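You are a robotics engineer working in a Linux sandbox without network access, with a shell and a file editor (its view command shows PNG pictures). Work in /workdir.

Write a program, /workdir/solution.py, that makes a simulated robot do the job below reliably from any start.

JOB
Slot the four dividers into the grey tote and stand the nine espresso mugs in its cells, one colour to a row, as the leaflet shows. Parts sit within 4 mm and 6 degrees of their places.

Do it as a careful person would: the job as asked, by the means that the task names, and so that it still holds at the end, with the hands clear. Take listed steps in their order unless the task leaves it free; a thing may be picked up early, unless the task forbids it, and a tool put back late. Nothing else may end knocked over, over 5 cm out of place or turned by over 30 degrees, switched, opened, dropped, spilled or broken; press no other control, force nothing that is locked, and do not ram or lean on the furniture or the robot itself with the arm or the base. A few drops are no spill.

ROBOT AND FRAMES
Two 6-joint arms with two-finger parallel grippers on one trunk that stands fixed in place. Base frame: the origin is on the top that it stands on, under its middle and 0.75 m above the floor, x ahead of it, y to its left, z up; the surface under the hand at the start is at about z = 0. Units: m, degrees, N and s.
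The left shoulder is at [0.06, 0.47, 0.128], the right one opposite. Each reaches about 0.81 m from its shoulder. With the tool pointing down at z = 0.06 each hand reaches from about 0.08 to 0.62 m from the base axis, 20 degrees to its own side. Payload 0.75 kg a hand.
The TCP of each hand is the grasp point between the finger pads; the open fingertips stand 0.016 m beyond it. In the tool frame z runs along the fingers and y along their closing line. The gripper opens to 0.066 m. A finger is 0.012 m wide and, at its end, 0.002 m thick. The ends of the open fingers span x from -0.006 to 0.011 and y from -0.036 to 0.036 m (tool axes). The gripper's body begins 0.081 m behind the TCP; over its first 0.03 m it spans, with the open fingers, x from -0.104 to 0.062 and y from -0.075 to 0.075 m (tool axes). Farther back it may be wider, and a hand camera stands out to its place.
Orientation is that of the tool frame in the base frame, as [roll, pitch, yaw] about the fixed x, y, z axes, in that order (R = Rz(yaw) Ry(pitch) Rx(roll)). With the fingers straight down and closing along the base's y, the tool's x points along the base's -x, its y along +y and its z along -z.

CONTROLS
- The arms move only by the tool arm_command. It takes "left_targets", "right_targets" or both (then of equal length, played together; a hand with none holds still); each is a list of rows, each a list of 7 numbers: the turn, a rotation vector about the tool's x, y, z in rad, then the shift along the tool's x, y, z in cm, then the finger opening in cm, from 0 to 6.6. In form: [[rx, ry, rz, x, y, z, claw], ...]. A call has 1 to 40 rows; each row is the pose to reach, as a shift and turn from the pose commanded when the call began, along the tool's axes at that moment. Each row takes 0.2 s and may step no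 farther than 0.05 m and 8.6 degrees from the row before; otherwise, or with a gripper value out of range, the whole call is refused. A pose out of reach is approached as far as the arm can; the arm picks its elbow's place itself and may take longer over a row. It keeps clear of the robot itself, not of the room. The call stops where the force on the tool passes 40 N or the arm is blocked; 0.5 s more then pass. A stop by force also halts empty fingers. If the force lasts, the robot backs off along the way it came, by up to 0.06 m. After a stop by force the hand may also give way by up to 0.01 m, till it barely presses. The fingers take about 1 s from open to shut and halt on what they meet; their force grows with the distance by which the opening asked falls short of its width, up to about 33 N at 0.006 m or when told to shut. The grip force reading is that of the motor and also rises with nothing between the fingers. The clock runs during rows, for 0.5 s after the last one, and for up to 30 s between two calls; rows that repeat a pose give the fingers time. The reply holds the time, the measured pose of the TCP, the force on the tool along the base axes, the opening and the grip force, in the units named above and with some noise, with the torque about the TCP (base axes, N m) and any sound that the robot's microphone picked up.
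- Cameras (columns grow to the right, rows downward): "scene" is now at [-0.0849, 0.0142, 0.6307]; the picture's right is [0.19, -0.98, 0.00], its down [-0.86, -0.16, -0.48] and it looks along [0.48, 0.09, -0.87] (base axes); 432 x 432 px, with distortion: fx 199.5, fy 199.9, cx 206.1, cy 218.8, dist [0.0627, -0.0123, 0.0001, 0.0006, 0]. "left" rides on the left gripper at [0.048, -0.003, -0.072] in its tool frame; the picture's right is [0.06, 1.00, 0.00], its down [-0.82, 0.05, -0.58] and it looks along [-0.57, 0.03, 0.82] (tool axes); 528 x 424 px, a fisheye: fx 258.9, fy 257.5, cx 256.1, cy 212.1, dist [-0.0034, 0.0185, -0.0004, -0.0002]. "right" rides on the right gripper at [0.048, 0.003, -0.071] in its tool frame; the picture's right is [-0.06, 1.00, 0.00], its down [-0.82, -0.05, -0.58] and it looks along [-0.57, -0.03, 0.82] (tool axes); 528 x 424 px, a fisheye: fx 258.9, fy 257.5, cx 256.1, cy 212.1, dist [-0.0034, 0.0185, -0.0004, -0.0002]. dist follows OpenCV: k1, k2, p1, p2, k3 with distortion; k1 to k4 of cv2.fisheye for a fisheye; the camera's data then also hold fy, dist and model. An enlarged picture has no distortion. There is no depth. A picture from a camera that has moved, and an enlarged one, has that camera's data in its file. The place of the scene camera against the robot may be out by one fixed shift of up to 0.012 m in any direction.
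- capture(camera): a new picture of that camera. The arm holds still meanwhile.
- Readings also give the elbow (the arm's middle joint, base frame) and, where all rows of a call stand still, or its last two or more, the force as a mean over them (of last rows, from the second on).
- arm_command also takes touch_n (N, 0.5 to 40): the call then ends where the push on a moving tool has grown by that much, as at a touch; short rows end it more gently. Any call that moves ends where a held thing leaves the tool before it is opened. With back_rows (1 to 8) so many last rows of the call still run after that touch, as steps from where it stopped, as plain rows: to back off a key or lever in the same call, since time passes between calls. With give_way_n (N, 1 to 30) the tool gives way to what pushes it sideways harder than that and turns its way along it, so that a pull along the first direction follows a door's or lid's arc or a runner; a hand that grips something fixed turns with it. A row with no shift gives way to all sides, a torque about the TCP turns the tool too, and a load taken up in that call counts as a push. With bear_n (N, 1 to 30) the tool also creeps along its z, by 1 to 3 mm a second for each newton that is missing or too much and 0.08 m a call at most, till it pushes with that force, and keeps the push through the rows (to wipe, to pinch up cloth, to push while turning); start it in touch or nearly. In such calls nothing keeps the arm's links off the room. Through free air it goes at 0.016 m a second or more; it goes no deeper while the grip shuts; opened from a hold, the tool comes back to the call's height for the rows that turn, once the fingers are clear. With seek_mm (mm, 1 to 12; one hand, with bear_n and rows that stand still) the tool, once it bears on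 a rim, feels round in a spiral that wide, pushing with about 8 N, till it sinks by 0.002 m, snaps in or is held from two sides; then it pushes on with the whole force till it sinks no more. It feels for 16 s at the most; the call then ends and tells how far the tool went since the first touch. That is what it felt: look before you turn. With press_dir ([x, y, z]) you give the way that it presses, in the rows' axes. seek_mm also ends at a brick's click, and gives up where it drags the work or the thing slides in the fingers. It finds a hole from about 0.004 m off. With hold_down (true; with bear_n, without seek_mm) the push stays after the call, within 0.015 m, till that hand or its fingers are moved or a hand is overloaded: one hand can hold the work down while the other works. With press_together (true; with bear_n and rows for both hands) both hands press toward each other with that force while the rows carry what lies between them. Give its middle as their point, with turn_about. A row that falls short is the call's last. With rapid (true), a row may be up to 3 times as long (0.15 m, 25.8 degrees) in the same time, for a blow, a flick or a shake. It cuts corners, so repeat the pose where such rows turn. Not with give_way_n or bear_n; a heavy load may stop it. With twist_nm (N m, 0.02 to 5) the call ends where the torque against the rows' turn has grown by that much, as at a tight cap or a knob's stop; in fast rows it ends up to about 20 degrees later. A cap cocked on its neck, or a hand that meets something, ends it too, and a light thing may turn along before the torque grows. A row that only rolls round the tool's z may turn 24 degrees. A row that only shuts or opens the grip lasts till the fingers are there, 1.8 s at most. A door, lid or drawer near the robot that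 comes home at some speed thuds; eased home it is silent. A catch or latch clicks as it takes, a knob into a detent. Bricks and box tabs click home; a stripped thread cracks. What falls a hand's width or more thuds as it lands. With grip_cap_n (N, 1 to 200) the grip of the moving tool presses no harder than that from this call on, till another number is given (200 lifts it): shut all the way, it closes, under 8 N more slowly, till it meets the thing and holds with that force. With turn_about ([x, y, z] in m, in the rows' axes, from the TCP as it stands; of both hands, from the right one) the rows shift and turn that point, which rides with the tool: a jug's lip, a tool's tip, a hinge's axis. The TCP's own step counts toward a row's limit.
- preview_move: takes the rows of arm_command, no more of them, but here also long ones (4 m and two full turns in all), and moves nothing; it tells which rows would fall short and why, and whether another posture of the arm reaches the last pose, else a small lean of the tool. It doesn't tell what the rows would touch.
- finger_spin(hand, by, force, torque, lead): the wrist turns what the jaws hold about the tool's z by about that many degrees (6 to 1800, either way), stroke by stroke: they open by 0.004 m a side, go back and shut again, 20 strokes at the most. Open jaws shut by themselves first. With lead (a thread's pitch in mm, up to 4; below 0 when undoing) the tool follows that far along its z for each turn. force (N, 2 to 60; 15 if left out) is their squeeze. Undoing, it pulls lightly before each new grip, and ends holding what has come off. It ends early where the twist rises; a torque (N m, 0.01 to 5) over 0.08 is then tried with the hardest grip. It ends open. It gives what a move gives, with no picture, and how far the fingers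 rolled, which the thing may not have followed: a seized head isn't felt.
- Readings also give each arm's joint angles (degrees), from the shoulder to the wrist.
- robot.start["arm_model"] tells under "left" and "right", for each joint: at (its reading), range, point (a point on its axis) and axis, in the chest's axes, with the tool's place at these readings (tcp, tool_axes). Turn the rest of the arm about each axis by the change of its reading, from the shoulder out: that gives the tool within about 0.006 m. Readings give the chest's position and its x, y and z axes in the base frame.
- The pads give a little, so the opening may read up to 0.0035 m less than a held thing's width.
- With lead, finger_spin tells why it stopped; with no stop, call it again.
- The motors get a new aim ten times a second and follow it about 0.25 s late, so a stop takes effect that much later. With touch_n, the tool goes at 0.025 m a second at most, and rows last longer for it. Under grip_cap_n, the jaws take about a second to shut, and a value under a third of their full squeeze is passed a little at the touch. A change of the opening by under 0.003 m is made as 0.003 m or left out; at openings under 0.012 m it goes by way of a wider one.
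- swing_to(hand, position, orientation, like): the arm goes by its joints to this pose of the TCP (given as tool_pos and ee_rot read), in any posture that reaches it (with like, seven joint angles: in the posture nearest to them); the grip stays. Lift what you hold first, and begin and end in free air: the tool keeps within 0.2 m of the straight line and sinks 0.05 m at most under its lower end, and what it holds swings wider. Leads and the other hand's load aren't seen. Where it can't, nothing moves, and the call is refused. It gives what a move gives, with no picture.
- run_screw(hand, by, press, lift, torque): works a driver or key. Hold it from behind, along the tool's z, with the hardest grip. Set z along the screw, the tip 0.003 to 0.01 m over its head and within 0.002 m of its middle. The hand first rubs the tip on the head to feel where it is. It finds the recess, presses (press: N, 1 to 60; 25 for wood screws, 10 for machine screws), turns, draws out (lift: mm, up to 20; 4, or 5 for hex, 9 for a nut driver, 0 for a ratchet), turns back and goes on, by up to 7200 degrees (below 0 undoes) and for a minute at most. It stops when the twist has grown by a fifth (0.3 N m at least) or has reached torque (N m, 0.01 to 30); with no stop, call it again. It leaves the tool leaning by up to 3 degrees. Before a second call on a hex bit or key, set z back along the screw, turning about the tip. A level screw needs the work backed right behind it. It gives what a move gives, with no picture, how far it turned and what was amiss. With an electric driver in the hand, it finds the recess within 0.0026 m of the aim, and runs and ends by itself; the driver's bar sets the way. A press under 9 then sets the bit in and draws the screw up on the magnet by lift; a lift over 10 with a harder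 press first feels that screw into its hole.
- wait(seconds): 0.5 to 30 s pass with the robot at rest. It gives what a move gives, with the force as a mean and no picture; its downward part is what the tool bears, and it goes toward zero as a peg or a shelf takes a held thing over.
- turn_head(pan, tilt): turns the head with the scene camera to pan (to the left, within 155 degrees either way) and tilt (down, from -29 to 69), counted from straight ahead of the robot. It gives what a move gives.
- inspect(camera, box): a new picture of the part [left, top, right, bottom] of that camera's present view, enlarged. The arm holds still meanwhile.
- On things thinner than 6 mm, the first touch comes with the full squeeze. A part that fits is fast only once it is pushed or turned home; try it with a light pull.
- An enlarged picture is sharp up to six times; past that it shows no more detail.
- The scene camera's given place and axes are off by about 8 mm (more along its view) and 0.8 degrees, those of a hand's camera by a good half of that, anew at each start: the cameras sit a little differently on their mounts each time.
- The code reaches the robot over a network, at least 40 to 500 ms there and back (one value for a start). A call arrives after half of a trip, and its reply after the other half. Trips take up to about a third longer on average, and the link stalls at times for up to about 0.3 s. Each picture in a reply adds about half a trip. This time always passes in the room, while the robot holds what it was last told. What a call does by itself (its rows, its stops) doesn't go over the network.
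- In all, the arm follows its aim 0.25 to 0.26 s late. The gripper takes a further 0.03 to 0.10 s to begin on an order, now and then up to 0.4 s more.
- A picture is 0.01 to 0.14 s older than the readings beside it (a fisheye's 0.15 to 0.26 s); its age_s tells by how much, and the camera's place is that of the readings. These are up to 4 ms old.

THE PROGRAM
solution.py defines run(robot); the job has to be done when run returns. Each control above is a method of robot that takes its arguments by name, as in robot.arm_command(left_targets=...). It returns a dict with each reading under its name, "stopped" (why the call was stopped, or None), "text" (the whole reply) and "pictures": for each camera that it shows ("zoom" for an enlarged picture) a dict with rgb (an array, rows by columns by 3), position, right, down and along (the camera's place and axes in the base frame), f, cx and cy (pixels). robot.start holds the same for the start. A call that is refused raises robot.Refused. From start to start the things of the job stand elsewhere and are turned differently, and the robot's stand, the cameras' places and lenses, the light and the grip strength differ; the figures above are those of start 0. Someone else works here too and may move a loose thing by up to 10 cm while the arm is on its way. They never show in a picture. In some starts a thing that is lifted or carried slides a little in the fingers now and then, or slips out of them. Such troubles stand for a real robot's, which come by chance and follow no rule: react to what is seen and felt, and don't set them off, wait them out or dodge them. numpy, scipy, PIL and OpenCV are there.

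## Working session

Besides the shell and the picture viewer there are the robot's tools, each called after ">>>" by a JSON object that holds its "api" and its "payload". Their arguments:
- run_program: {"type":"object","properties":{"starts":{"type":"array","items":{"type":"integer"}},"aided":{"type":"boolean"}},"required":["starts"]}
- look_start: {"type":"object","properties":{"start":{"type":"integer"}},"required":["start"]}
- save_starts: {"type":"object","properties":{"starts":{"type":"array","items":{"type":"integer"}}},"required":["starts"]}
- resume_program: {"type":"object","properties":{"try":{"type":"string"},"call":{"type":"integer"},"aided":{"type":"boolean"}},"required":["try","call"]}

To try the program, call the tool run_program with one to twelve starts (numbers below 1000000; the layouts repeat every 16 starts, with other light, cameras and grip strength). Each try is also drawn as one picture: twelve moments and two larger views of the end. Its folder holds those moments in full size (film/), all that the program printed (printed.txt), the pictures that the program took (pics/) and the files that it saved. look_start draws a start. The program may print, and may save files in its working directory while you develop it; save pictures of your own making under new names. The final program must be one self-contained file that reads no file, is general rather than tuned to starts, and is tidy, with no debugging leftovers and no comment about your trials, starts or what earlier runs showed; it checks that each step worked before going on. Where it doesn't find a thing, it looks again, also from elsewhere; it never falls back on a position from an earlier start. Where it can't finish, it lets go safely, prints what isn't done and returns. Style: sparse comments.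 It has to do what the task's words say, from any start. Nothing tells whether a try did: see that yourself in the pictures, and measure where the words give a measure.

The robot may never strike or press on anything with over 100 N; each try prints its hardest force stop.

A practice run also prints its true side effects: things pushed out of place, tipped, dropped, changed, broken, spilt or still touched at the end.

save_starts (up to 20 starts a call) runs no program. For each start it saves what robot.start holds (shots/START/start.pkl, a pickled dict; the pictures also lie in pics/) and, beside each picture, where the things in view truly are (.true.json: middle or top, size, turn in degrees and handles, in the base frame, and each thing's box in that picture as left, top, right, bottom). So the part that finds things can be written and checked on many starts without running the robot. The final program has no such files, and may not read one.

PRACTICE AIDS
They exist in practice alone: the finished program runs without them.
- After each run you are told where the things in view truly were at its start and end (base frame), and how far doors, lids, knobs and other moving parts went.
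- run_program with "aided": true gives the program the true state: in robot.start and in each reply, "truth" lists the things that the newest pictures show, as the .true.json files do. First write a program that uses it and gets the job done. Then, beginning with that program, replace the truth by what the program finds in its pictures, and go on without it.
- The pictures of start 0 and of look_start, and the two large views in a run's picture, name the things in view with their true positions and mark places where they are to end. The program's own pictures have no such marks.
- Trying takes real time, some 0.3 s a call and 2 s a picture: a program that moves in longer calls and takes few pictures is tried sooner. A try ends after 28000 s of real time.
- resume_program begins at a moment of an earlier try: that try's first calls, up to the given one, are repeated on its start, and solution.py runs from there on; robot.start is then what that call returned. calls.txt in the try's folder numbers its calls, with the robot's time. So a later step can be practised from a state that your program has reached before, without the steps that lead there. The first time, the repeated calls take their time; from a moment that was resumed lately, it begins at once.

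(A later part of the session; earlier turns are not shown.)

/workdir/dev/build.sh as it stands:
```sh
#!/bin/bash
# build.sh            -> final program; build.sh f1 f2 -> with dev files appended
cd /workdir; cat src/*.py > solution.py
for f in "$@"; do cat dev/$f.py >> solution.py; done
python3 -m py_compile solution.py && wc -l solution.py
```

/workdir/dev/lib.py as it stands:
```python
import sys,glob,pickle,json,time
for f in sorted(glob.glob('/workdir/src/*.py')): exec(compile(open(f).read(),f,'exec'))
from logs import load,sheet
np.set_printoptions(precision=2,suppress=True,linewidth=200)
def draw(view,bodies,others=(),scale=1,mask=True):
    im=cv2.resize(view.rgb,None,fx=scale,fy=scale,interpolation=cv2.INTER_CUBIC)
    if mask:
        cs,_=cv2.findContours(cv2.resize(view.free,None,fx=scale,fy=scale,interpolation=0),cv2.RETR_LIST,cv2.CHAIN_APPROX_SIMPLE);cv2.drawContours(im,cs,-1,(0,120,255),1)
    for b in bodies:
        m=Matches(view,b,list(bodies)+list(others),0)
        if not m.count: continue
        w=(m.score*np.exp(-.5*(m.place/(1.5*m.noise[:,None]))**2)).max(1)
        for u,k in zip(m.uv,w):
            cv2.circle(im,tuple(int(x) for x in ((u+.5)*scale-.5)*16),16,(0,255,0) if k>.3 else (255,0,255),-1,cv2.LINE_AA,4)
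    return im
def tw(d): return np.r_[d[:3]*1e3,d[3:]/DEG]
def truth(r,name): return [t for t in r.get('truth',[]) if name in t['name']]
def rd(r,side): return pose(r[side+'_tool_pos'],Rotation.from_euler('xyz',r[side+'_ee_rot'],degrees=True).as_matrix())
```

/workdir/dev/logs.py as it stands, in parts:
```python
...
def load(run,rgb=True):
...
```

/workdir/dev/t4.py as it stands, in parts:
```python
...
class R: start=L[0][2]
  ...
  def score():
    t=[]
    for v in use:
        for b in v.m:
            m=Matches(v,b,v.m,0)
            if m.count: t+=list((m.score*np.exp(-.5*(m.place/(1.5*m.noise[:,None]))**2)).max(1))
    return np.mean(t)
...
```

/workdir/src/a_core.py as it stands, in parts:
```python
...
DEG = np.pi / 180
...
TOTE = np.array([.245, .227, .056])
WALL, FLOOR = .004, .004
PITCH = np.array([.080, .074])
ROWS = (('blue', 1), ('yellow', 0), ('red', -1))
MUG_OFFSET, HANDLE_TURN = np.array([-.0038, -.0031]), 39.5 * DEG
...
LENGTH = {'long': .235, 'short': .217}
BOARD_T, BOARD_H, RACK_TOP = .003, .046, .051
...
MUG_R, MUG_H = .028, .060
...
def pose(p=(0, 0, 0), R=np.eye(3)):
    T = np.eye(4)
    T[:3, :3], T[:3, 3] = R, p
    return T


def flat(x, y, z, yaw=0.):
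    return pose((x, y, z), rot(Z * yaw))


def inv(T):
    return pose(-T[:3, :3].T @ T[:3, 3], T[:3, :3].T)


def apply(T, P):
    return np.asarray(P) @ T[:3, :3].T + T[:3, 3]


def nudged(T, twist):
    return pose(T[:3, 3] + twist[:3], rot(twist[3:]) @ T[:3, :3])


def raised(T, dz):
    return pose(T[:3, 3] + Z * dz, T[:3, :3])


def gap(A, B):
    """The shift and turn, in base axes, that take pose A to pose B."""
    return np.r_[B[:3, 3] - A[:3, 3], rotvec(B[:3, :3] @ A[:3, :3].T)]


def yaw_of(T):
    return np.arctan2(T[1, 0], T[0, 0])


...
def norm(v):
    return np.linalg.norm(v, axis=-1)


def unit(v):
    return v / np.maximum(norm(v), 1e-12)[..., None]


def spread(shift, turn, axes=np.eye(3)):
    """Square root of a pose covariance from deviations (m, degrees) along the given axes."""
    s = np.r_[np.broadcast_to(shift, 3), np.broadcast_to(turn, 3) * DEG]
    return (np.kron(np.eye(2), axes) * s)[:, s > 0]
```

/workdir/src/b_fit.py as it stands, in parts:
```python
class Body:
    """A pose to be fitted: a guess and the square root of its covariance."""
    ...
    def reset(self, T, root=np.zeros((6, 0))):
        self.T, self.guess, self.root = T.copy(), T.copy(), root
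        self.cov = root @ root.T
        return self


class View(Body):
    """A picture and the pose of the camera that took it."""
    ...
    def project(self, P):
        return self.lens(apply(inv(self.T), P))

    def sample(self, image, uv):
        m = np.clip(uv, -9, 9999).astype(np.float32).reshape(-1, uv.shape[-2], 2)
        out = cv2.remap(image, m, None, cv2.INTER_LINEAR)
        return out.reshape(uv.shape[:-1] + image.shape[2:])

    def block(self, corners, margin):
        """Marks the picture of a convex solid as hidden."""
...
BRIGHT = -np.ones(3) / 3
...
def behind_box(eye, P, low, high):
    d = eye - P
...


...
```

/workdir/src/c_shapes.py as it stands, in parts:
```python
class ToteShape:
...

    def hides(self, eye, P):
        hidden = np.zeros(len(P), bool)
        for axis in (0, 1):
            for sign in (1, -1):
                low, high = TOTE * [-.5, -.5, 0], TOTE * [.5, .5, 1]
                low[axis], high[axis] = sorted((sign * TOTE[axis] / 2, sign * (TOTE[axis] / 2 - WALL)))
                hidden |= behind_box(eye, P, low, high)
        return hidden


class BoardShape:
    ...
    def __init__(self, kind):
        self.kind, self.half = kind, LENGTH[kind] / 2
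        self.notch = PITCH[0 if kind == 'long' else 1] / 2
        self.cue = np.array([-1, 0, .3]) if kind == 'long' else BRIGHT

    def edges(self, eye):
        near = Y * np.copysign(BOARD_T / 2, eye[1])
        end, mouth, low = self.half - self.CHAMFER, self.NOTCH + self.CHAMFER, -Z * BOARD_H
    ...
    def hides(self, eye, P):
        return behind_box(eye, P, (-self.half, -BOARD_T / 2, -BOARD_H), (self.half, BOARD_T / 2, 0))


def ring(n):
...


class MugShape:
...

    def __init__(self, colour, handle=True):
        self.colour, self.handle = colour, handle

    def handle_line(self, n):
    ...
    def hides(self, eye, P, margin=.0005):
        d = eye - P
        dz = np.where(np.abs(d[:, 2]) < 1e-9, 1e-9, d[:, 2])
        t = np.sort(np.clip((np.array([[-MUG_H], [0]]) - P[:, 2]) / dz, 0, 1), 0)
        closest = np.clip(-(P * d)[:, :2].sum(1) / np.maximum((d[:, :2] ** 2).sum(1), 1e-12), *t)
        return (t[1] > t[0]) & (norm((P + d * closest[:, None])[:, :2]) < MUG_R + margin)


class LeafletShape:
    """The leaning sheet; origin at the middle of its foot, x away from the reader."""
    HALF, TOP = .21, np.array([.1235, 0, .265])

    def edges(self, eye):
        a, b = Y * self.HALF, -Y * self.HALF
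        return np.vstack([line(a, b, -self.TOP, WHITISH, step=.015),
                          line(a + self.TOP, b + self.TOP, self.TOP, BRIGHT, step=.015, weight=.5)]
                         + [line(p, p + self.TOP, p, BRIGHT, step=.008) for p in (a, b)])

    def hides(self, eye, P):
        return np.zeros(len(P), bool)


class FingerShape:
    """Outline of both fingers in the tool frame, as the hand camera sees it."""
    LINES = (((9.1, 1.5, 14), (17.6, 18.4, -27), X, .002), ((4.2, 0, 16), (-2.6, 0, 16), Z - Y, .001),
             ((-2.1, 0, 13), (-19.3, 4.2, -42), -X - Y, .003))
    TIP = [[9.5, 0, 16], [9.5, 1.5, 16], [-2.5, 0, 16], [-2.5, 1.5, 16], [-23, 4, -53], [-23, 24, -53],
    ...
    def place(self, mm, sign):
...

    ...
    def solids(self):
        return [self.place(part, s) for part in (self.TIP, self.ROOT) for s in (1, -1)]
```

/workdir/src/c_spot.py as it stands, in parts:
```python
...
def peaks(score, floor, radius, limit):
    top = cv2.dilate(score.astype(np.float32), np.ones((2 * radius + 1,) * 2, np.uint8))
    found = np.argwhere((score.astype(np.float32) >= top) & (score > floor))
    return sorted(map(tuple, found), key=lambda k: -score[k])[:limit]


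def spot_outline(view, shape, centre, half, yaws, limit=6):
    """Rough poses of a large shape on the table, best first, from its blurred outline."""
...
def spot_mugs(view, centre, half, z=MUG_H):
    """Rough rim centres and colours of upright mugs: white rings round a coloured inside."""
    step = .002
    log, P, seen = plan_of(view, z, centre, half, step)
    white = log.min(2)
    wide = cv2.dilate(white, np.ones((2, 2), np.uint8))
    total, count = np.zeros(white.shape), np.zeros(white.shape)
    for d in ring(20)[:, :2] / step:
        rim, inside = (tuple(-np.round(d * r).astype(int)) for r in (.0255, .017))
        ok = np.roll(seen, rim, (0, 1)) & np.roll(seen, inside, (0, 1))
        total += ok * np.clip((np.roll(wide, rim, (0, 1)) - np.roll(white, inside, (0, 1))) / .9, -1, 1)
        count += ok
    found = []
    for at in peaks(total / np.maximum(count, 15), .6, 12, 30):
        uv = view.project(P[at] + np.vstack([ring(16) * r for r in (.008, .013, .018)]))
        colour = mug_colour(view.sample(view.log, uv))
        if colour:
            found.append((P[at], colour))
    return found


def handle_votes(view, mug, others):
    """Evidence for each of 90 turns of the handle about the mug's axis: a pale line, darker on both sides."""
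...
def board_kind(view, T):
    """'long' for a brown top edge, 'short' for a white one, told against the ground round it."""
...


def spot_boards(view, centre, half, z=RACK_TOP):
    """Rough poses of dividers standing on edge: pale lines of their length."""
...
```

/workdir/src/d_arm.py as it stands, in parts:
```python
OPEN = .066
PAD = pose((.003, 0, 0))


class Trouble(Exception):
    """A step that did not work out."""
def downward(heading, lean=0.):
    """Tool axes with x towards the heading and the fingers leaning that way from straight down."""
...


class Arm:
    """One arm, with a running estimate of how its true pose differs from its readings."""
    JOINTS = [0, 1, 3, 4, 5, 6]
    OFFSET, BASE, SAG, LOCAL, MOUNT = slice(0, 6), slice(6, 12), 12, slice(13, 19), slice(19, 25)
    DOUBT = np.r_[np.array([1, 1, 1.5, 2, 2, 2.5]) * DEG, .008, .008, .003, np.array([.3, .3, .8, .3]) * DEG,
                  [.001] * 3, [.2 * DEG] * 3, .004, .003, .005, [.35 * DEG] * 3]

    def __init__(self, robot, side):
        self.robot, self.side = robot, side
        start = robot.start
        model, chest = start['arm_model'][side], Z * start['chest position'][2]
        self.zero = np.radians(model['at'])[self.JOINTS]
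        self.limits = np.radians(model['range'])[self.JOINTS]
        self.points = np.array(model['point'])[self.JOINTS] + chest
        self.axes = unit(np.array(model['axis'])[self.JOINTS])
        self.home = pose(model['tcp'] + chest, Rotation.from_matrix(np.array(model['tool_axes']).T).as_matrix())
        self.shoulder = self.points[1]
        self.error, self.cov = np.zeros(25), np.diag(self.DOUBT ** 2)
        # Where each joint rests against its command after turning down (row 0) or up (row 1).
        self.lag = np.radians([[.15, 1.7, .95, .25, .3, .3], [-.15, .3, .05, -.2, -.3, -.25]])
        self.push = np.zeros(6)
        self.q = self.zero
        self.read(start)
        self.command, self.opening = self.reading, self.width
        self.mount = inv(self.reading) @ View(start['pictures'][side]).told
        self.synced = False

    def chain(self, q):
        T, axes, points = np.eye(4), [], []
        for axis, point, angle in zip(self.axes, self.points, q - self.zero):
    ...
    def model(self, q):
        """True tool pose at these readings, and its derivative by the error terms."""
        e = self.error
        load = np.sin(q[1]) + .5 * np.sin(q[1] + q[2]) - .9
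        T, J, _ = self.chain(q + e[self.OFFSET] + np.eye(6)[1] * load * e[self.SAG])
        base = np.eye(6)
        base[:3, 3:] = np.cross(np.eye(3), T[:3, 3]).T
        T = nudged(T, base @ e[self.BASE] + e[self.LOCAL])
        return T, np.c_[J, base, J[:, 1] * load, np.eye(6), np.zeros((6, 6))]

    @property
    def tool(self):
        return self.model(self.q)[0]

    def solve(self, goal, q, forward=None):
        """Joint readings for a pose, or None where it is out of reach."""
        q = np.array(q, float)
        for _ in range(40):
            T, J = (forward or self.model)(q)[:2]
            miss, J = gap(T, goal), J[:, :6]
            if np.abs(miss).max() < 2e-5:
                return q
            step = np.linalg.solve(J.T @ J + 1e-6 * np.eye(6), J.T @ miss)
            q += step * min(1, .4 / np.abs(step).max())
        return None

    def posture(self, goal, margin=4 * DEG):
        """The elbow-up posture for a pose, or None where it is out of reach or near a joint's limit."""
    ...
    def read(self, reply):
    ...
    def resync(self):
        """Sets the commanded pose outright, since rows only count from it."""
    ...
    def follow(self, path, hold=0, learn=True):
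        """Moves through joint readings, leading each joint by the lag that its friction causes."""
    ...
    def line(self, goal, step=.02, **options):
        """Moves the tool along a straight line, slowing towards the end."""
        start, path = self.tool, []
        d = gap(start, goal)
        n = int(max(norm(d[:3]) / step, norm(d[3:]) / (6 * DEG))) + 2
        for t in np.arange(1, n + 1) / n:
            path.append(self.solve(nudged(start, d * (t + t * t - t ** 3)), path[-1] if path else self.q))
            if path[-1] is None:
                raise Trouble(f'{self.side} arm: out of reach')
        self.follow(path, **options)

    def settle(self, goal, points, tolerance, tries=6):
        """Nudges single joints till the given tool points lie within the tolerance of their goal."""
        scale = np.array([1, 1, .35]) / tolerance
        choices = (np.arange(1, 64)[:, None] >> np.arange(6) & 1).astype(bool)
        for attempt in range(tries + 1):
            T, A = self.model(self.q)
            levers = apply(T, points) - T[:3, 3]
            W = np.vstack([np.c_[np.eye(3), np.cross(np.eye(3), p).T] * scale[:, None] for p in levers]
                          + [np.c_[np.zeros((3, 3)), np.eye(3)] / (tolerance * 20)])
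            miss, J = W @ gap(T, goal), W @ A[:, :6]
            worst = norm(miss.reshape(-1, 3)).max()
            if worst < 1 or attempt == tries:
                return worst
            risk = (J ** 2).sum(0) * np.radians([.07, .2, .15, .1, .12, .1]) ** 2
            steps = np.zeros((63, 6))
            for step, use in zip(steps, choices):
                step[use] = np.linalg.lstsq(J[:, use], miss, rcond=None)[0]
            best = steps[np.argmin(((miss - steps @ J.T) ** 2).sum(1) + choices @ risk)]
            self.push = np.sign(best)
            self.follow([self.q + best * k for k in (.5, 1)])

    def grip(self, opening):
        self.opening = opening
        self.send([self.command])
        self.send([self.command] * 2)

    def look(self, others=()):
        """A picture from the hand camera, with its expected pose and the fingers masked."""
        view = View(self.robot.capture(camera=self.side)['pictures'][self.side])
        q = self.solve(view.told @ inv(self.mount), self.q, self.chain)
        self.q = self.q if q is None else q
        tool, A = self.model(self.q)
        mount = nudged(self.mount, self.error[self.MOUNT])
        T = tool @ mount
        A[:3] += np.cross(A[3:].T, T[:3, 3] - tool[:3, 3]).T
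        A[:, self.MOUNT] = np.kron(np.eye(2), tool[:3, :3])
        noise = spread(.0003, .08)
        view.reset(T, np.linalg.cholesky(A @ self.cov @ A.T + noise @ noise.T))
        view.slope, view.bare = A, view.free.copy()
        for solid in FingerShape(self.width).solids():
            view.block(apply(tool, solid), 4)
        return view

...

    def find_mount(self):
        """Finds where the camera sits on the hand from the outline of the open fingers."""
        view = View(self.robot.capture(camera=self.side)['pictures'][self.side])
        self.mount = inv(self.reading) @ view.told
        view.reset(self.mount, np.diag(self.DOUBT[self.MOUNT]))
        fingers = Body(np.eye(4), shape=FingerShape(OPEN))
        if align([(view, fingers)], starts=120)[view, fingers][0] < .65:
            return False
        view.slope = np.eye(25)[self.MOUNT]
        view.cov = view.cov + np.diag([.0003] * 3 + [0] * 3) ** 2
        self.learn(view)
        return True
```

```bash
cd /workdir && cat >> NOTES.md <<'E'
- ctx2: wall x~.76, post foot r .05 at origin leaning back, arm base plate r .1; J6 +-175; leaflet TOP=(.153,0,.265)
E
python3 - <<'E'
import re
def sub(f,a,b):
    s=open(f).read(); assert s.count(a)==1,(f,a,s.count(a)); open(f,'w').write(s.replace(a,b))
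sub('src/a_core.py','''def spread(''','''def lattice(low, high, counts=(2, 2, 2)):
    ticks = [np.linspace(*span) for span in zip(low, high, counts)]
    return np.stack(np.meshgrid(*ticks), -1).reshape(-1, 3)


def outside_box(P, low, high):
    d = np.maximum(np.asarray(low) - P, P - high)
    return norm(np.maximum(d, 0)) + np.minimum(d.max(-1), 0)


def spread(''')
f='src/c_shapes.py'
sub(f,'''    def hides(self, eye, P):
        hidden = np.zeros(len(P), bool)
        for axis in (0, 1):
            for sign in (1, -1):
                low, high = TOTE * [-.5, -.5, 0], TOTE * [.5, .5, 1]
                low[axis], high[axis] = sorted((sign * TOTE[axis] / 2, sign * (TOTE[axis] / 2 - WALL)))
                hidden |= behind_box(eye, P, low, high)
        return hidden
''','''    def walls(self):
        for axis in (0, 1):
            for sign in (1, -1):
                low, high = TOTE * [-.5, -.5, 0], TOTE * [.5, .5, 1]
                low[axis], high[axis] = sorted((sign * TOTE[axis] / 2, sign * (TOTE[axis] / 2 - WALL)))
                yield low, high

    def hides(self, eye, P):
        return np.any([behind_box(eye, P, *wall) for wall in self.walls()], 0)

    def distance(self, P):
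        return np.min([outside_box(P, *wall) for wall in self.walls()], 0)
''')
sub(f,'''        self.cue = np.array([-1, 0, .3]) if kind == 'long' else BRIGHT
''','''        self.cue = np.array([-1, 0, .3]) if kind == 'long' else BRIGHT
        self.box = (-self.half, -BOARD_T / 2, -BOARD_H), (self.half, BOARD_T / 2, 0)
        self.hull = lattice(*self.box, (12, 1, 2)) * [1, 0, 1]
''')
sub(f,'''        return behind_box(eye, P, (-self.half, -BOARD_T / 2, -BOARD_H), (self.half, BOARD_T / 2, 0))
''','''        return behind_box(eye, P, *self.box)

    def distance(self, P):
        return outside_box(P, *self.box)
''')
sub(f,'''    def __init__(self, colour, handle=True):
        self.colour, self.handle = colour, handle
''','''    hull = np.vstack([ring(8) * MUG_R, ring(8) * MUG_R - Z * MUG_H, [.045, 0, -.04]])

    def __init__(self, handle=True):
        self.handle = handle
''')
sub(f,'''[:, :2]) < MUG_R + margin)
''','''[:, :2]) < MUG_R + margin)

    def distance(self, P):
        body = outside_box(np.c_[norm(P[:, :2]), P[:, 2]], (-MUG_R, -MUG_H), (MUG_R, 0))
        return np.minimum(body, outside_box(P, (0, -.004, -.05), (.046, .004, -.009)))
''')
sub(f,'np.array([.1235, 0, .265])','np.array([.153, 0, .265])')
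sub(f,'''        return np.zeros(len(P), bool)

''','''        return np.zeros(len(P), bool)

    def distance(self, P):
        face = P @ unit(np.cross(self.TOP, Y))
        return np.maximum(face, outside_box(P, (0, -self.HALF, 0), (.2, self.HALF, self.TOP[2]))) - .004

''')
sub(f,'''        return [self.place(part, s) for part in (self.TIP, self.ROOT) for s in (1, -1)]
''','''        return [self.place(part, s) for part in (self.TIP, self.ROOT) for s in (1, -1)]

    def cloud(self):
        mm = []
        for z in (16, 12, 8, 4, 0, -6, -12, -20, -30, -42, -57, -72):
            up = min(16 - z, 62)
            mm += [(x, y, z) for x in np.linspace(-3 - .3 * up, 9.5 + .2 * up, 3) for y in (0, 2 + .39 * up)]
        return np.vstack([self.place(mm, s) for s in (1, -1)])
''')
f='src/c_spot.py'
sub(f,'''    found = np.argwhere((score.astype(np.float32) >= top) & (score > floor))
    return sorted(map(tuple, found), key=lambda k: -score[k])[:limit]
''','''    found, kept = np.argwhere((score.astype(np.float32) >= top) & (score > floor)), []
    for at in sorted(map(tuple, found), key=lambda k: -score[k]):
        if len(kept) < limit and all(np.abs(np.subtract(at, k)).max() > radius for k in kept):
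            kept.append(at)
    return kept
''')
sub(f,'peaks(total / np.maximum(count, 15), .6, 12, 30)','peaks(cv2.GaussianBlur(total / np.maximum(count, 15), (0, 0), .7), .55, 12, 30)')
f='src/d_arm.py'
s=open(f).read()
a=s.index('    def settle(');b=s.index('    def grip(')
s=s[:a]+'''    def approach(self, goal):
        """Comes to a pose from a little above, with a run-up in every joint so that none sticks short."""
        q = self.solve(goal, self.q)
        above = None if q is None else self.solve(raised(goal, .02), q)
        if above is None:
            raise Trouble(f'{self.side} arm: out of reach')
        run = q - above
        run = np.where(np.abs(run) > .8 * DEG, run, .8 * DEG * np.sign(run))
        self.follow([self.q + (q - run - self.q) * t for t in eased(4 + norm(q - run - self.q) / (4 * DEG))],
                    learn=False)
        self.follow([q - run * (1 - t) for t in eased(5)])

    def links(self, q):
        """Points along the upper arm, forearm and wrist."""
        T, _, joints = self.chain(q)
        corners = [joints[1], joints[2], joints[4], T[:3, 3] - .15 * T[:3, 2]]
        return [np.linspace(a, b, n) + self.error[self.BASE][:3] for a, b, n in zip(corners, corners[1:], (6, 6, 2))]

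    def cloud(self, q, opening=None, carried=True):
        """Points and radii that cover the arm and what it holds."""
        T = self.model(q)[0]
        parts = [(apply(T, FingerShape(opening or self.width).cloud()), 0),
                 (apply(T, np.vstack([lattice(*box, (3, 3, 2)) for box in HAND])), .008),
                 (np.vstack(self.links(q)), .05)]
        if self.load and carried:
            parts.append((apply(T @ self.held, self.load.shape.hull), 0))
        return np.vstack([P for P, _ in parts]), np.concatenate([np.full(len(P), r) for P, r in parts])

    def solids(self):
        """Convex solids that cover the arm in a picture."""
        T, cube = self.tool, lattice([-1] * 3, [1] * 3)
        hand = FingerShape(self.width).solids() + [lattice(*box) for box in HAND]
        return ([apply(T, P) for P in hand] + [self.shoulder + cube * [.05, .05, .04] - Z * .06]
                + [np.vstack([P[0] + .038 * cube, P[-1] + .038 * cube]) for P in self.links(self.q)])

'''+s[b:]
s=s.replace('''PAD = pose((.003, 0, 0))
''','''HAND = (((-.04, -.075, -.125), (.04, .075, -.081)), ((-.104, -.035, -.16), (0, .035, -.081)),
        ((0, -.025, -.11), (.068, .025, -.062)))
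''')
s=s.replace('''class Arm:''','''def eased(n):
    """Shares of a move, slowing towards the end."""
    t = np.arange(1, int(n) + 1) / int(n)
    return t + t * t - t ** 3


class Arm:''')
s=s.replace('''        n = int(max(norm(d[:3]) / step, norm(d[3:]) / (6 * DEG))) + 2
        for t in np.arange(1, n + 1) / n:
            path.append(self.solve(nudged(start, d * (t + t * t - t ** 3)), path[-1] if path else self.q))''','''        for t in eased(max(norm(d[:3]) / step, norm(d[3:]) / (6 * DEG)) + 2):
            path.append(self.solve(nudged(start, d * t), path[-1] if path else self.q))''')
s=s.replace('''        self.synced = False

''','''        self.synced = False
        self.load, self.held = None, np.eye(4)

''',1)
s=s.replace('.008, .008, .003, np.array([.3, .3, .8, .3])','.013, .013, .003, np.array([.3, .3, 1.1, .3])')
s=s.replace('def look(self, others=()):','def look(self):')
s=s.replace('''        mount = nudged(self.mount, self.error[self.MOUNT])
        T = tool @ mount
''','''        T = tool @ self.camera
''')
s=s.replace('''    def solve(self, goal''','''    @property
    def camera(self):
        return nudged(self.mount, self.error[self.MOUNT])

    def solve(self, goal''')
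s=s.replace("view.slope, view.bare = A, view.free.copy()","view.slope = A")
open(f,'w').write(s)
E
cat > src/e_world.py <<'E'
class Part(Body):
    """A mug or a divider; seat is its pose in the tote once it stands there."""

    def __init__(self, T, kind):
        self.kind, self.seat, self.board = kind, None, kind in LENGTH
        super().__init__(T, shape=BoardShape(kind) if self.board else MugShape())

    def loosen(self, shift, turn):
        return self.reset(self.T, spread(shift, turn, self.T[:3, :3]))


def surprise(body):
    """Squared distance of a fitted pose from its guess, in deviations."""
    return (np.linalg.lstsq(body.root, gap(body.guess, body.T), rcond=None)[0] ** 2).sum()


def apart(A, B, points):
    """How far these points of a thing lie apart in two of its poses."""
    return norm(apply(A, points) - apply(B, points)).max()


class World:
    """The things on the table, as the cameras have last shown them."""
    TILES = [np.array([x, y, 0]) for y in (.07, .39, -.25) for x in (.48, .13)]
    RIM = lattice(TOTE * [-.5, -.5, 1], TOTE * [.5, .5, 1], (2, 2, 1))

    def __init__(self, robot, arms):
        self.robot, self.arms = robot, arms
        self.scene = View(robot.start['pictures']['scene'])
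        self.tote = self.leaflet = None
        self.parts = []

    def things(self, *but):
        return [b for b in (self.tote, self.leaflet, *self.parts) if b and b not in but]

    def loose(self, kind):
        return [p for p in self.parts if p.kind == kind and p.seat is None]

    def in_tote(self, point, margin=0.):
        return (np.abs(apply(inv(self.tote.T), point)[:2]) < TOTE[:2] / 2 + margin).all()

    def clearance(self, arm, q, opening=None, but=None):
        """The least distance from the arm, and what it holds, to anything else."""
        P, radius = arm.cloud(q, opening)
        hand = P[radius < .05]
        post = np.c_[P[:, 0] + .15 * P[:, 2], P[:, 1]]
        gaps = [P[:, 2], .75 - P[:, 0], norm(post) - np.where(P[:, 2] < .05, .055, .04)]
        gaps += [b.shape.distance(apply(inv(b.T), P)) for b in self.things(but, arm.load)]
        base = outside_box(np.c_[norm(hand[:, :2] - arm.shoulder[:2]), hand[:, 2]], (-1, -1), (.065, .17))
        return min((np.min(gaps, 0) - radius).min(), base.min())

    def zoom(self, centre, half):
        """An enlarged scene picture of a square on the table, with the arms masked."""
        uv = self.scene.project(np.r_[centre[:2], 0] + lattice((-half, -half, 0), (half, half, .07)))
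        size = np.array(self.scene.rgb.shape[1::-1])
        side = min(np.ptp(uv, axis=0).max(), size.min() - 1)
        low = np.clip((uv.min(0) + uv.max(0) - side) / 2, 0, size - 1 - side)
        reply = self.robot.inspect(camera='scene', box=[int(v) for v in (*low, *(low + side))])
        return self.masked(View(reply['pictures']['zoom']).reset(self.scene.T), self.arms)

    def masked(self, view, arms):
        for arm in arms:
            for solid in arm.solids():
                view.block(solid, 4)
        return view

    def look(self, arm):
        return self.masked(arm.look(), [a for a in self.arms if a is not arm])

    def best_outline(self, view, shape, centre, half, yaws, root):
        found = [(0., None)]
        for T in spot_outline(view, shape, centre, half, yaws):
            body = Body(T, spread([.008, .008, 0], [0, 0, 3]), shape)
            view.reset(self.scene.T, root)
            share, count = align([(view, body)], self.things(self.tote), 30)[view, body]
            found.append((share * min(1, count / 50), body))
        return max(found, key=lambda f: f[0])

    def find_tote(self):
        """Finds the tote, and from its known size corrects the scene camera's height and tilt."""
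        for pan in (None, 0, 20, -20):
            if pan is not None:
                self.robot.turn_head(pan=pan, tilt=55)
                self.scene = View(self.robot.capture(camera='scene')['pictures']['scene'])
            root = spread([.008, .008, .018], .8, self.scene.T[:3, :3])
            centre, yaws = np.array([.33, 0]), np.arange(-135, 45, 5) * DEG
            share, tote = self.best_outline(self.zoom(centre, .36), ToteShape(), centre, .26, yaws, root)
            if share < .5:
                continue
            view = self.zoom(tote.T[:3, 3], .17).reset(self.scene.T, root)
            tote.reset(tote.T, spread([.01, .01, 0], [0, 0, 2]))
            if align([(view, tote)], starts=200)[view, tote][0] > .6:
                self.scene.reset(view.T)
                self.tote = tote.reset(tote.T)
                return
        raise Trouble('the tote is not to be seen')

    def find_leaflet(self):
        view = self.masked(View(self.robot.capture(camera='scene')['pictures']['scene']).reset(self.scene.T), self.arms)
        share, leaflet = self.best_outline(view, LeafletShape(), np.array([.52, 0]), .2,
                                           np.arange(-24, 25, 4) * DEG, spread(.002, .2))
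        if share > .45:
            self.leaflet = leaflet

    def tote_at_rest(self, view=None):
        """Measures the tote anew and tells whether it is where it last was."""
        tote, before = self.tote, self.tote.T
        view = view or self.zoom(before[:3, 3], .16)
        tote.reset(before, spread([.003, .003, 0], [0, 0, 1]))
        share, count = align([(view, tote)], self.things(), 30)[view, tote]
        if share < .6 or count < 25:
            yaws = yaw_of(before) + np.arange(-30, 31, 5) * DEG
            parts, self.parts = self.parts, [a.load for a in self.arms if a.load]
            share, found = self.best_outline(self.zoom(before[:3, 3], .28), tote.shape, before[:2, 3], .13, yaws,
                                             np.zeros((6, 0)))
            self.parts = parts
            if share < .4:
                tote.reset(before)
                raise Trouble('lost sight of the tote')
            tote.T = found.T
        still = apart(tote.T, before, self.RIM) < .0015
        tote.reset(before if still else tote.T)
        for part in self.parts:
            if part.seat is not None:
                part.reset(tote.T @ part.seat)
        if not still:
            for arm in self.arms:
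                arm.doubt_place()
        return still

    def await_tote(self):
        for _ in range(12):
            if self.tote_at_rest():
                return
            self.robot.wait(seconds=1)
        raise Trouble('the tote does not come to rest')

    def turn_handle(self, view, mug):
        votes = handle_votes(view, mug, self.things())
        votes = sum(np.roll(votes, k) * np.exp(-.5 * (k / 1.2) ** 2) for k in range(-3, 4)) / 3
        unseen = sum(np.roll(votes, k) for k in range(-10, 11)) / 200
        best = np.argmax(votes + unseen + .02 * np.cos(np.arange(90) * 4 * DEG))
        mug.reset(mug.T @ flat(0, 0, 0, best * 4 * DEG))
        return votes[best] > 1.2

    def find_mugs(self, view, centre, half):
        """Renews the loose mugs within a square of this view."""
        def inside(p):
            return np.abs(p[:2] - centre[:2]).max() < half

        fixed, found = view.root, []
        view.reset(view.T)
        for point, colour in spot_mugs(view, centre, half + .06):
            mug = Part(flat(*point[:2], MUG_H + FLOOR * self.in_tote(point)), colour)
            mug.shape = MugShape(handle=False)
            if align([(view, mug.loosen([.003, .003, 0], 0))], starts=10)[view, mug][0] > .35:
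                found.append(mug)
        for mug in found:
            for old in self.parts:
                if not old.board and norm((old.T - mug.T)[:2, 3]) < .04:
                    mug.seat = old.seat
                    mug.T[:3, :3] = old.T[:3, :3]
        found = [m for m in found if m.seat is None and (inside(m.T[:3, 3]) or inside_margin(m, centre, half))]
        self.parts = found + [p for p in self.parts if p.board or p.seat is not None or not (
            inside(p.T[:3, 3]) and view.sample(view.free, view.project(p.T[None, :3, 3]))[0]
            or any(norm((p.T - m.T)[:2, 3]) < .04 for m in found))]
        for mug in found:
            mug.shape = MugShape()
            self.turn_handle(view, mug)
        view.reset(view.T, fixed)

    def find_boards(self, view, centre, half):
        """Renews the dividers that stand outside the tote."""
        found = []
        for T in spot_boards(view, centre, half):
            if not self.in_tote(T[:3, 3], .008):
                found.append(Part(T, board_kind(view, T)))
        fixed, kept = view.root, []
        view.reset(view.T)
        for board in found:
            share, count = align([(view, board.loosen([.008, .002, 0], [0, 0, 1]))], [self.tote], 30)[view, board]
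            if share > .4 and count > 40:
                kept.append(board)
        view.reset(view.T, fixed)
        if kept:
            self.parts = kept + [p for p in self.parts if not p.board or p.seat is not None]

    def survey(self, boards):
        self.await_tote()
        self.find_leaflet()
        for centre in self.TILES:
            self.find_mugs(self.zoom(centre, .21), centre, .18)
        if boards:
            centre = self.tote.T[:3, 3] - Y * .23
            self.find_boards(self.zoom(centre, .2), centre, .21)


def inside_margin(mug, centre, half):
    return np.abs(mug.T[:2, 3] - centre[:2]).max() < half + .015


E
python3 - <<'E'
f='/workdir/src/d_arm.py';s=open(f).read()
s=s.replace('''    def find_mount(''','''    def doubt_place(self):
        self.cov[self.LOCAL, self.LOCAL] += np.diag(self.DOUBT[self.LOCAL] ** 2)

    def find_mount(''');open(f,'w').write(s)
E
cat > src/f_job.py <<'E'
# The leaflet's steps: each kind of part with its places in the tote.
STEPS = ([('long', [flat(0, s * PITCH[1] / 2, FLOOR + BOARD_H) for s in (1, -1)]),
          ('short', [flat(s * PITCH[0] / 2, 0, FLOOR + BOARD_H, 90 * DEG) for s in (-1, 1)])]
         + [(colour, [flat(*(PITCH * [column, row] + MUG_OFFSET), FLOOR + MUG_H, HANDLE_TURN) for column in (1, 0, -1)])
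            for colour, row in ROWS])
HALF_TURN = flat(0, 0, 0, np.pi)
PADS = pose((.003, 0, .007))


def grip_at(point, heading, lean):
    return pose(point, downward(heading * DEG, lean * DEG)) @ inv(PADS)


# Ways to hold a part, as (cost, tool pose in the part's frame), best first.
MUG_GRIPS = sorted((((turn / 20) ** 2 * .3 + (lean / 20) ** 2 + back / 90, grip_at(-Z * .009, back + turn, lean))
                    for back in (0, 180) for turn in (-50, -35, -20, -10, 0, 10, 20, 35, 50)
                    for lean in (0, 12, -12, 22, -22, 31, -31)), key=lambda g: g[0])
BOARD_GRIPS = sorted((((shift / .05) ** 2 + (lean / 20) ** 2, grip_at((shift, 0, -.013), back, lean))
                      for back in (0, 180) for shift in (0, .014, -.014, .066, -.066)
                      for lean in (0, 12, -12, 24, -24)), key=lambda g: g[0])


class Job:
    def __init__(self, robot):
        self.robot = robot
        self.arms = [Arm(robot, 'left'), Arm(robot, 'right')]
        self.world = World(robot, self.arms)
        self.filled = {}

    def other(self, arm):
        return self.arms[arm is self.arms[0]]

    # Moving

    def travel(self, arm, goal):
        """Swings to a pose along the lowest arch that clears everything."""
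        end, start = arm.posture(goal, DEG), arm.q
        if end is None:
            raise Trouble(f'{arm.side} arm: out of reach')
        low, far = arm.tool[2, 3], norm(gap(arm.tool, goal)[:3])
        shares = eased(max(np.abs(end - start).max() / (6.5 * DEG), far / .028) + 2)
        enough = min(.02, *(self.world.clearance(arm, q) - .001 for q in (start, end)))
        paths = []
        for lift, pull in ((.02, 0), (.06, .04), (.1, .1), (.16, .18)):
            path = []
            for t in shares:
                q = start + (end - start) * t
                T, arch = arm.model(q)[0], np.sqrt(abs(np.sin(np.pi * t))) * min(1, far / .15)
                out = (T[:3, 3] - arm.shoulder) * [1, 1, 0]
                T[:3, 3] -= unit(out) * arch * np.clip(norm(out) - .2, 0, pull)
                T[2, 3] = low + (goal[2, 3] - low) * t + lift * arch
                bent = arm.solve(T, q)
                path.append(q if bent is None or np.abs(bent - q).max() > 70 * DEG else bent)
            paths.append((min(self.world.clearance(arm, q) for q in path), path))
            if paths[-1][0] >= enough:
                break
        room, path = max(paths, key=lambda p: p[0])
        if room < min(.004, enough):
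            raise Trouble(f'{arm.side} arm: no free way')
        arm.follow(path)

    def park(self, arm):
        goal = pose((.3, np.copysign(.55, arm.shoulder[1]), .28), downward(np.pi))
        if norm(gap(arm.tool, goal)[:3]) > .05:
            self.travel(arm, goal)

    def rise(self, arm, height):
        """Lifts the hand straight up, as far towards this height as it reaches."""
        for z in np.arange(height, arm.tool[2, 3] + .005, -.02):
            goal = raised(arm.tool, z - arm.tool[2, 3])
            if arm.posture(goal, 0) is not None:
                return arm.line(goal, .012, learn=arm.synced)

    def vantage(self, arm, point, heading, height):
        """Takes the hand above a point, or as near to that as it comes."""
        home = unit((arm.shoulder - point) * [1, 1, 0])
        for pull in (.07, .1, .13, .16, .2, .25):
            goal = pose(point * [1, 1, 0] + home * pull + Z * height, downward(heading))
            q = arm.posture(goal)
            if q is not None and q[2] > 38 * DEG and self.world.clearance(arm, q) > .015:
                return self.travel(arm, goal)
        raise Trouble(f'{arm.side} arm: no place to look from')

    def watch(self, arm):
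        """Aims the hand camera at the tote from the arm's own side."""
        side = unit(np.array([-.25, np.sign(arm.shoulder[1]), 0]))
        goal = pose(self.world.tote.T[:3, 3] + side * .225 + Z * .25, downward(np.arctan2(side[1], side[0]), -42 * DEG))
        if norm(gap(arm.tool, goal)[:3]) > .02:
            self.travel(arm, goal)

    # Measuring

    def landmarks(self, view):
        return [(view, self.world.tote)] + [(view, p.reset(p.T)) for p in self.world.parts
                                            if p.board and p.seat is not None]

    def calibrate(self, arm):
        """Learns the arm's true pose from looks at its own fingers and at the tote."""
        world, sign = self.world, np.sign(arm.shoulder[1])
        mounted, looks = False, 0
        for turn, height in ((0, .22), (70, .19), (-40, .21), (35, .24), (0, .25), (60, .23)):
            self.vantage(arm, world.tote.T[:3, 3] - X * .03, (180 - sign * turn) * DEG, height)
            self.robot.wait(seconds=.5)
            mounted = mounted or arm.find_mount()
            view = world.look(arm)
            if not world.tote_at_rest():
                world.await_tote()
                continue
            share, count = align([(view, world.tote)], world.things(), 200)[view, world.tote]
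            if share > .7 and count > 60 and surprise(view) < 30:
                arm.learn(view)
                looks += 1
            if mounted and looks >= 2:
                return
        if not looks:
            raise Trouble(f'the {arm.side} camera does not show the tote')

    def examine(self, arm, part, near):
        """Measures a standing part with the hand camera; near tells that it was just seen from this hand."""
        world, view = self.world, self.world.look(arm)
        if part.board:
            rack = [p for p in world.parts if p.board and p.seat is None] if part.seat is None else [part]
            shift = [.002, .001, .0003] if near else [.006, .003, .0003]
            pairs = [(view, p.loosen(shift, [.7, .1, .7])) for p in rack]
        else:
            if not near:
                spots = [p for p, colour in spot_mugs(view, part.T[:3, 3], .07, part.T[2, 3]) if colour == part.kind]
                if not spots:
                    raise Trouble(f'the {part.kind} mug is not where it was')
                part.reset(pose(min(spots, key=lambda p: norm(p - part.T[:3, 3])), part.T[:3, :3]))
                part.shape, root = MugShape(handle=False), view.root
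                align([(view.reset(view.T), part.loosen([.003, .003, .003], 0))], world.things(), 20)
                view.reset(view.T, root)
                part.shape = MugShape()
                world.turn_handle(view, part)
                part.T[2, 3] = MUG_H + FLOOR * world.in_tote(part.T[:3, 3])
            pairs = [(view, part.loosen([.003, .003, 0], [0, 0, 5]))]
        share, count = align(pairs, world.things())[view, part]
        if share < .4 or count < 25 or surprise(view) > 30:
            for _, p in pairs:
                p.reset(p.guess)
            raise Trouble(f'the {part.kind} part is not where it was')
        arm.learn(view)

    def measure_load(self, arm, watcher=None):
        """Measures the held part and the tote together; False if the tote has moved meanwhile."""
        world, part = self.world, arm.load
        part.reset(arm.tool @ arm.held)
        views = [world.look(a) for a in (arm, watcher) if a]
        scene = world.zoom(world.tote.T[:3, 3], .17)
        if not world.tote_at_rest(scene):
            world.await_tote()
            return False
        if part.board:
            part.loosen([.004, .0008, .003], [.5, 2, .5])
            pairs = [(v, part) for v in (*views, scene.reset(scene.T, spread(.0005, .04)))] + [(scene, world.tote)]
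            fits = align(pairs + [pair for v in views for pair in self.landmarks(v)], world.things(), 100)
            in_camera = inv(views[0].T) @ part.T
            if max(fits[pair][0] for pair in pairs[:-1]) < .4:
                raise Trouble('the divider is not seen in the hand')
        else:
            in_camera = self.see_held_mug(arm, views[0])
            fits = align(self.landmarks(views[0]), world.things())
        for a, view in zip((arm, watcher), views):
            if fits[view, world.tote][0] > .45 and surprise(view) < 35:
                a.learn(view)
        arm.held = arm.camera @ in_camera
        part.reset(arm.tool @ arm.held)
        return True

    def see_held_mug(self, arm, view):
        mug, root = arm.load.reset(arm.tool @ arm.held), view.root
        mug.loosen([.002, .001, .003], [1.5, 4, 4])
        if align([(view.reset(view.T), mug)])[view, mug][0] < .4:
            raise Trouble('the mug is not seen in the hand')
        view.reset(view.T, root)
        return inv(view.T) @ mug.T

    # Planning

    def strain(self, arm, part, T, opening):
        """How awkward it is to have the hand at a pose and to lift it from there."""
        high = arm.posture(raised(T, .095))
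        low = None if high is None else arm.solve(T, high)
        if low is None or (low < arm.limits[:, 0] + 2 * DEG).any() or (low > arm.limits[:, 1] - 2 * DEG).any():
            return np.inf
        room = min(self.world.clearance(arm, q, opening, part) for q in (low, high))
        if room < .0015:
            return np.inf
        return (max(0, 45 - high[2] / DEG) / 14) ** 2 + (max(0, .007 - room) / .003) ** 2

    def carries(self, part, start, goals, arms=None, limit=np.inf):
        """The best way to take a part from a pose to one of the goals: cost, arm, grip and which goal."""
        best = (limit, None, None, None)
        for cost, grip in BOARD_GRIPS if part.board else MUG_GRIPS:
            for arm in arms or self.arms:
                pick = None
                for k, goal in enumerate(goals):
                    if cost >= best[0]:
                        return best
                    if max(norm((T[:3, 3] - arm.shoulder)[:2]) for T in (start, goal)) > .75:
                        continue
                    total = cost + self.strain(arm, part, goal @ grip, .016 if part.board else .062)
                    if total < best[0]:
                        pick = self.strain(arm, part, start @ grip, .022 if part.board else OPEN) if pick is None else pick
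                        if total + pick < best[0]:
                            best = (total + pick, arm, grip, k)
        return best

    def free_spots(self, part):
        """Places on the table that both arms reach, with room for a mug."""
        spots = []
        for p in lattice((.11, -.2, .03), (.27, .2, .03), (5, 11, 1)):
            room = min(b.shape.distance(apply(inv(b.T), p[None]))[0] for b in self.world.things(part))
            if room > .06 and not self.world.in_tote(p):
                far = max(norm((p - arm.shoulder)[:2]) for arm in self.arms)
                spots.append((max(far, .5) - min(room, .09) + max(0, .16 - norm(p[:2])), p))
        return [p for _, p in sorted(spots, key=lambda s: s[0])]

    def plan(self, parts, seat):
        """The next carry towards filling a seat: part, arm, grip, and the seat or table pose to go to."""
        tote = self.world.tote.T
        seats = [seat, seat @ HALF_TURN] if parts[0].board else [seat]
        best = (np.inf if parts[0].board else 4.5, None)
        for part in sorted(parts, key=lambda p: norm(p.T[:2, 3] - tote[:2, 3])):
            cost, arm, grip, k = self.carries(part, part.T, [tote @ s for s in seats], limit=best[0])
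            if arm:
                best = (cost - .3, (part, arm, grip, seats[k], True))
        if best[1]:
            return best[1]
        if not parts[0].board:
            for spot in self.free_spots(parts[0])[:4]:
                for part in parts:
                    for turn in (0, -60, 60, 180):
                        stop = flat(*spot[:2], MUG_H, yaw_of(tote @ seat) + (turn - 60) * DEG)
                        onward = self.carries(part, stop, [tote @ seat], limit=9)[0]
                        cost, arm, grip, _ = self.carries(part, part.T, [stop], limit=min(9, best[0] + 4.5) - onward)
                        if arm and onward < 9:
                            return part, arm, grip, stop, False
        raise Trouble(f'no {parts[0].kind} part can be brought to its place')

    # Handling

    def fetch(self, arm, part, grip):
        """Picks a part up; False if it turns out to stand too differently for this grip."""
        opening = .022 if part.board else OPEN
        planned = self.strain(arm, part, part.T @ grip, opening)
        self.travel(arm, raised(part.T @ grip, .08))
        self.examine(arm, part, near=False)
        if self.strain(arm, part, part.T @ grip, opening) > planned + 1.5:
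            return False
        for _ in range(5):
            goal = raised(part.T @ grip, .032)
            if norm(gap(arm.tool, goal)[3:]) > 15 * DEG:
                self.travel(arm, raised(goal, .03))
            arm.approach(goal)
            self.examine(arm, part, near=True)
            miss = gap(arm.tool, raised(part.T @ grip, .032))
            if norm(miss[:2]) < .0018 and norm(miss[3:]) < (1 if part.board else 3) * DEG:
                break
        else:
            raise Trouble('the hand does not settle over the part')
        if part.board:
            arm.grip(opening)
        goal = part.T @ grip
        arm.line(goal, .008)
        if norm(gap(arm.tool, goal)[:3]) > .005:
            raise Trouble('the fingers met something on the way down')
        arm.grip(0)
        if not (.0006 < arm.width < .005 if part.board else .051 < arm.width < .059):
            raise Trouble('the fingers closed on the wrong width')
        arm.load, arm.held = part, inv(arm.tool) @ part.T
        arm.held[1, 3] = 0
        self.filled = {k: p for k, p in self.filled.items() if p is not part}
        part.seat = None
        arm.line(raised(goal, .08), .009)
        return True

    def release(self, arm):
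        part, arm.load = arm.load, None
        part.reset(arm.tool @ arm.held)
        arm.grip(.016 if part.board else .062)
        arm.line(raised(arm.tool, .045), .01)
        arm.grip(OPEN)

    def set_down(self, arm, spot):
        """Stands the held mug on the table."""
        part = arm.load
        self.travel(arm, raised(spot @ inv(arm.held), .08))
        arm.held = arm.camera @ self.see_held_mug(arm, self.world.look(arm))
        arm.line(raised(spot @ inv(arm.held), .015), .015)
        arm.line(raised(spot @ inv(arm.held), -.004), .004)
        self.release(arm)
        part.reset(flat(*part.T[:2, 3], MUG_H, yaw_of(part.T)))

    def put_in(self, arm, seat):
        """Lowers the held part into its seat, checking over it and again when partly in."""
        part, tote = arm.load, self.world.tote
        watcher = self.other(arm) if part.board else None
        over, within = (.059, .034) if part.board else (.071, .018)

        def goal(height):
            return raised(tote.T @ seat, height) @ inv(arm.held)

        def miss(height):
            d = apply(inv(raised(tote.T @ seat, height)) @ part.T, part.shape.hull) - part.shape.hull
            return np.abs(d * ([.6, 1, .4] if part.board else [.6, .6, .25])).max()

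        for attempt in range(9):
            if norm(gap(arm.tool, goal(over))[:2]) > .02:
                self.travel(arm, goal(over + .02))
                if watcher:
                    self.watch(watcher)
            arm.approach(goal(over))
            if not self.measure_load(arm, watcher) or miss(over) > .0011 + .00015 * attempt:
                continue
            arm.line(goal(within), .005 if part.board else .008)
            if self.measure_load(arm, watcher) and miss(within) < .002:
                break
            arm.line(raised(arm.tool, over - within), .008)
        else:
            raise Trouble(f'the {part.kind} part does not go into its place')
        arm.line(goal(-.003), .005)
        self.release(arm)
        part.seat = seat
        part.reset(tote.T @ seat)

    def verify(self, arm, part):
        """Whether a part just put in stands in its seat, measured against the tote."""
        world = self.world
        views = [world.look(a) for a in ((arm, self.other(arm)) if part.board else (arm,))]
        if not world.tote_at_rest():
            world.await_tote()
            return True
        marks = [pair for v in views for pair in self.landmarks(v) if pair[1] is not part]
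        part.loosen(*(([.0015, .001, .003], [1, 1.5, .4]) if part.board else ([.002, .002, .001], [1, 1, 4])))
        fits = align(marks + [(v, part) for v in views], world.things())
        off = gap(part.seat, inv(world.tote.T) @ part.T)
        print(f'{part.kind}: {norm(off[:3]) * 1000:.1f} mm and {norm(off[3:]) / DEG:.1f} degrees from its place')
        good = max(fits[v, part][0] for v in views) > .4 and norm(off[:3]) < .0024 and norm(off[3:]) < 3.5 * DEG
        if not good:
            part.seat = None
        elif part.board:
            part.reset(world.tote.T @ part.seat)
        else:
            part.seat = inv(world.tote.T) @ part.T
        return good

    def fill(self, kind, index, seat):
        """Carries one part of a kind a step towards this seat."""
        world = self.world
        parts = world.loose(kind)
        if not parts:
            raise Trouble(f'no {kind} part is to be seen')
        inside = [p for p in parts if norm((world.tote.T @ seat - p.T)[:2, 3]) < .025]
        part, arm, grip, to, final = self.plan(inside or parts, seat)
        if part.board:
            self.watch(self.other(arm))
        else:
            self.park(self.other(arm))
        if not self.fetch(arm, part, grip):
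            return
        if not final:
            return self.set_down(arm, to)
        self.put_in(arm, to)
        if self.verify(arm, part):
            self.filled[kind, index] = part

    def recover(self):
        for arm in self.arms:
            if arm.load:
                self.rise(arm, .14)
                if not arm.synced:
                    arm.resync()
                if not arm.load.board and arm.width > .04:
                    self.set_down(arm, flat(*self.free_spots(arm.load)[0][:2], MUG_H, yaw_of(arm.tool @ arm.held)))
                elif arm.width > .0006:
                    raise Trouble('a divider is still in the hand')
                arm.load = None
            if arm.opening < .016 or .05 < arm.width < .06:
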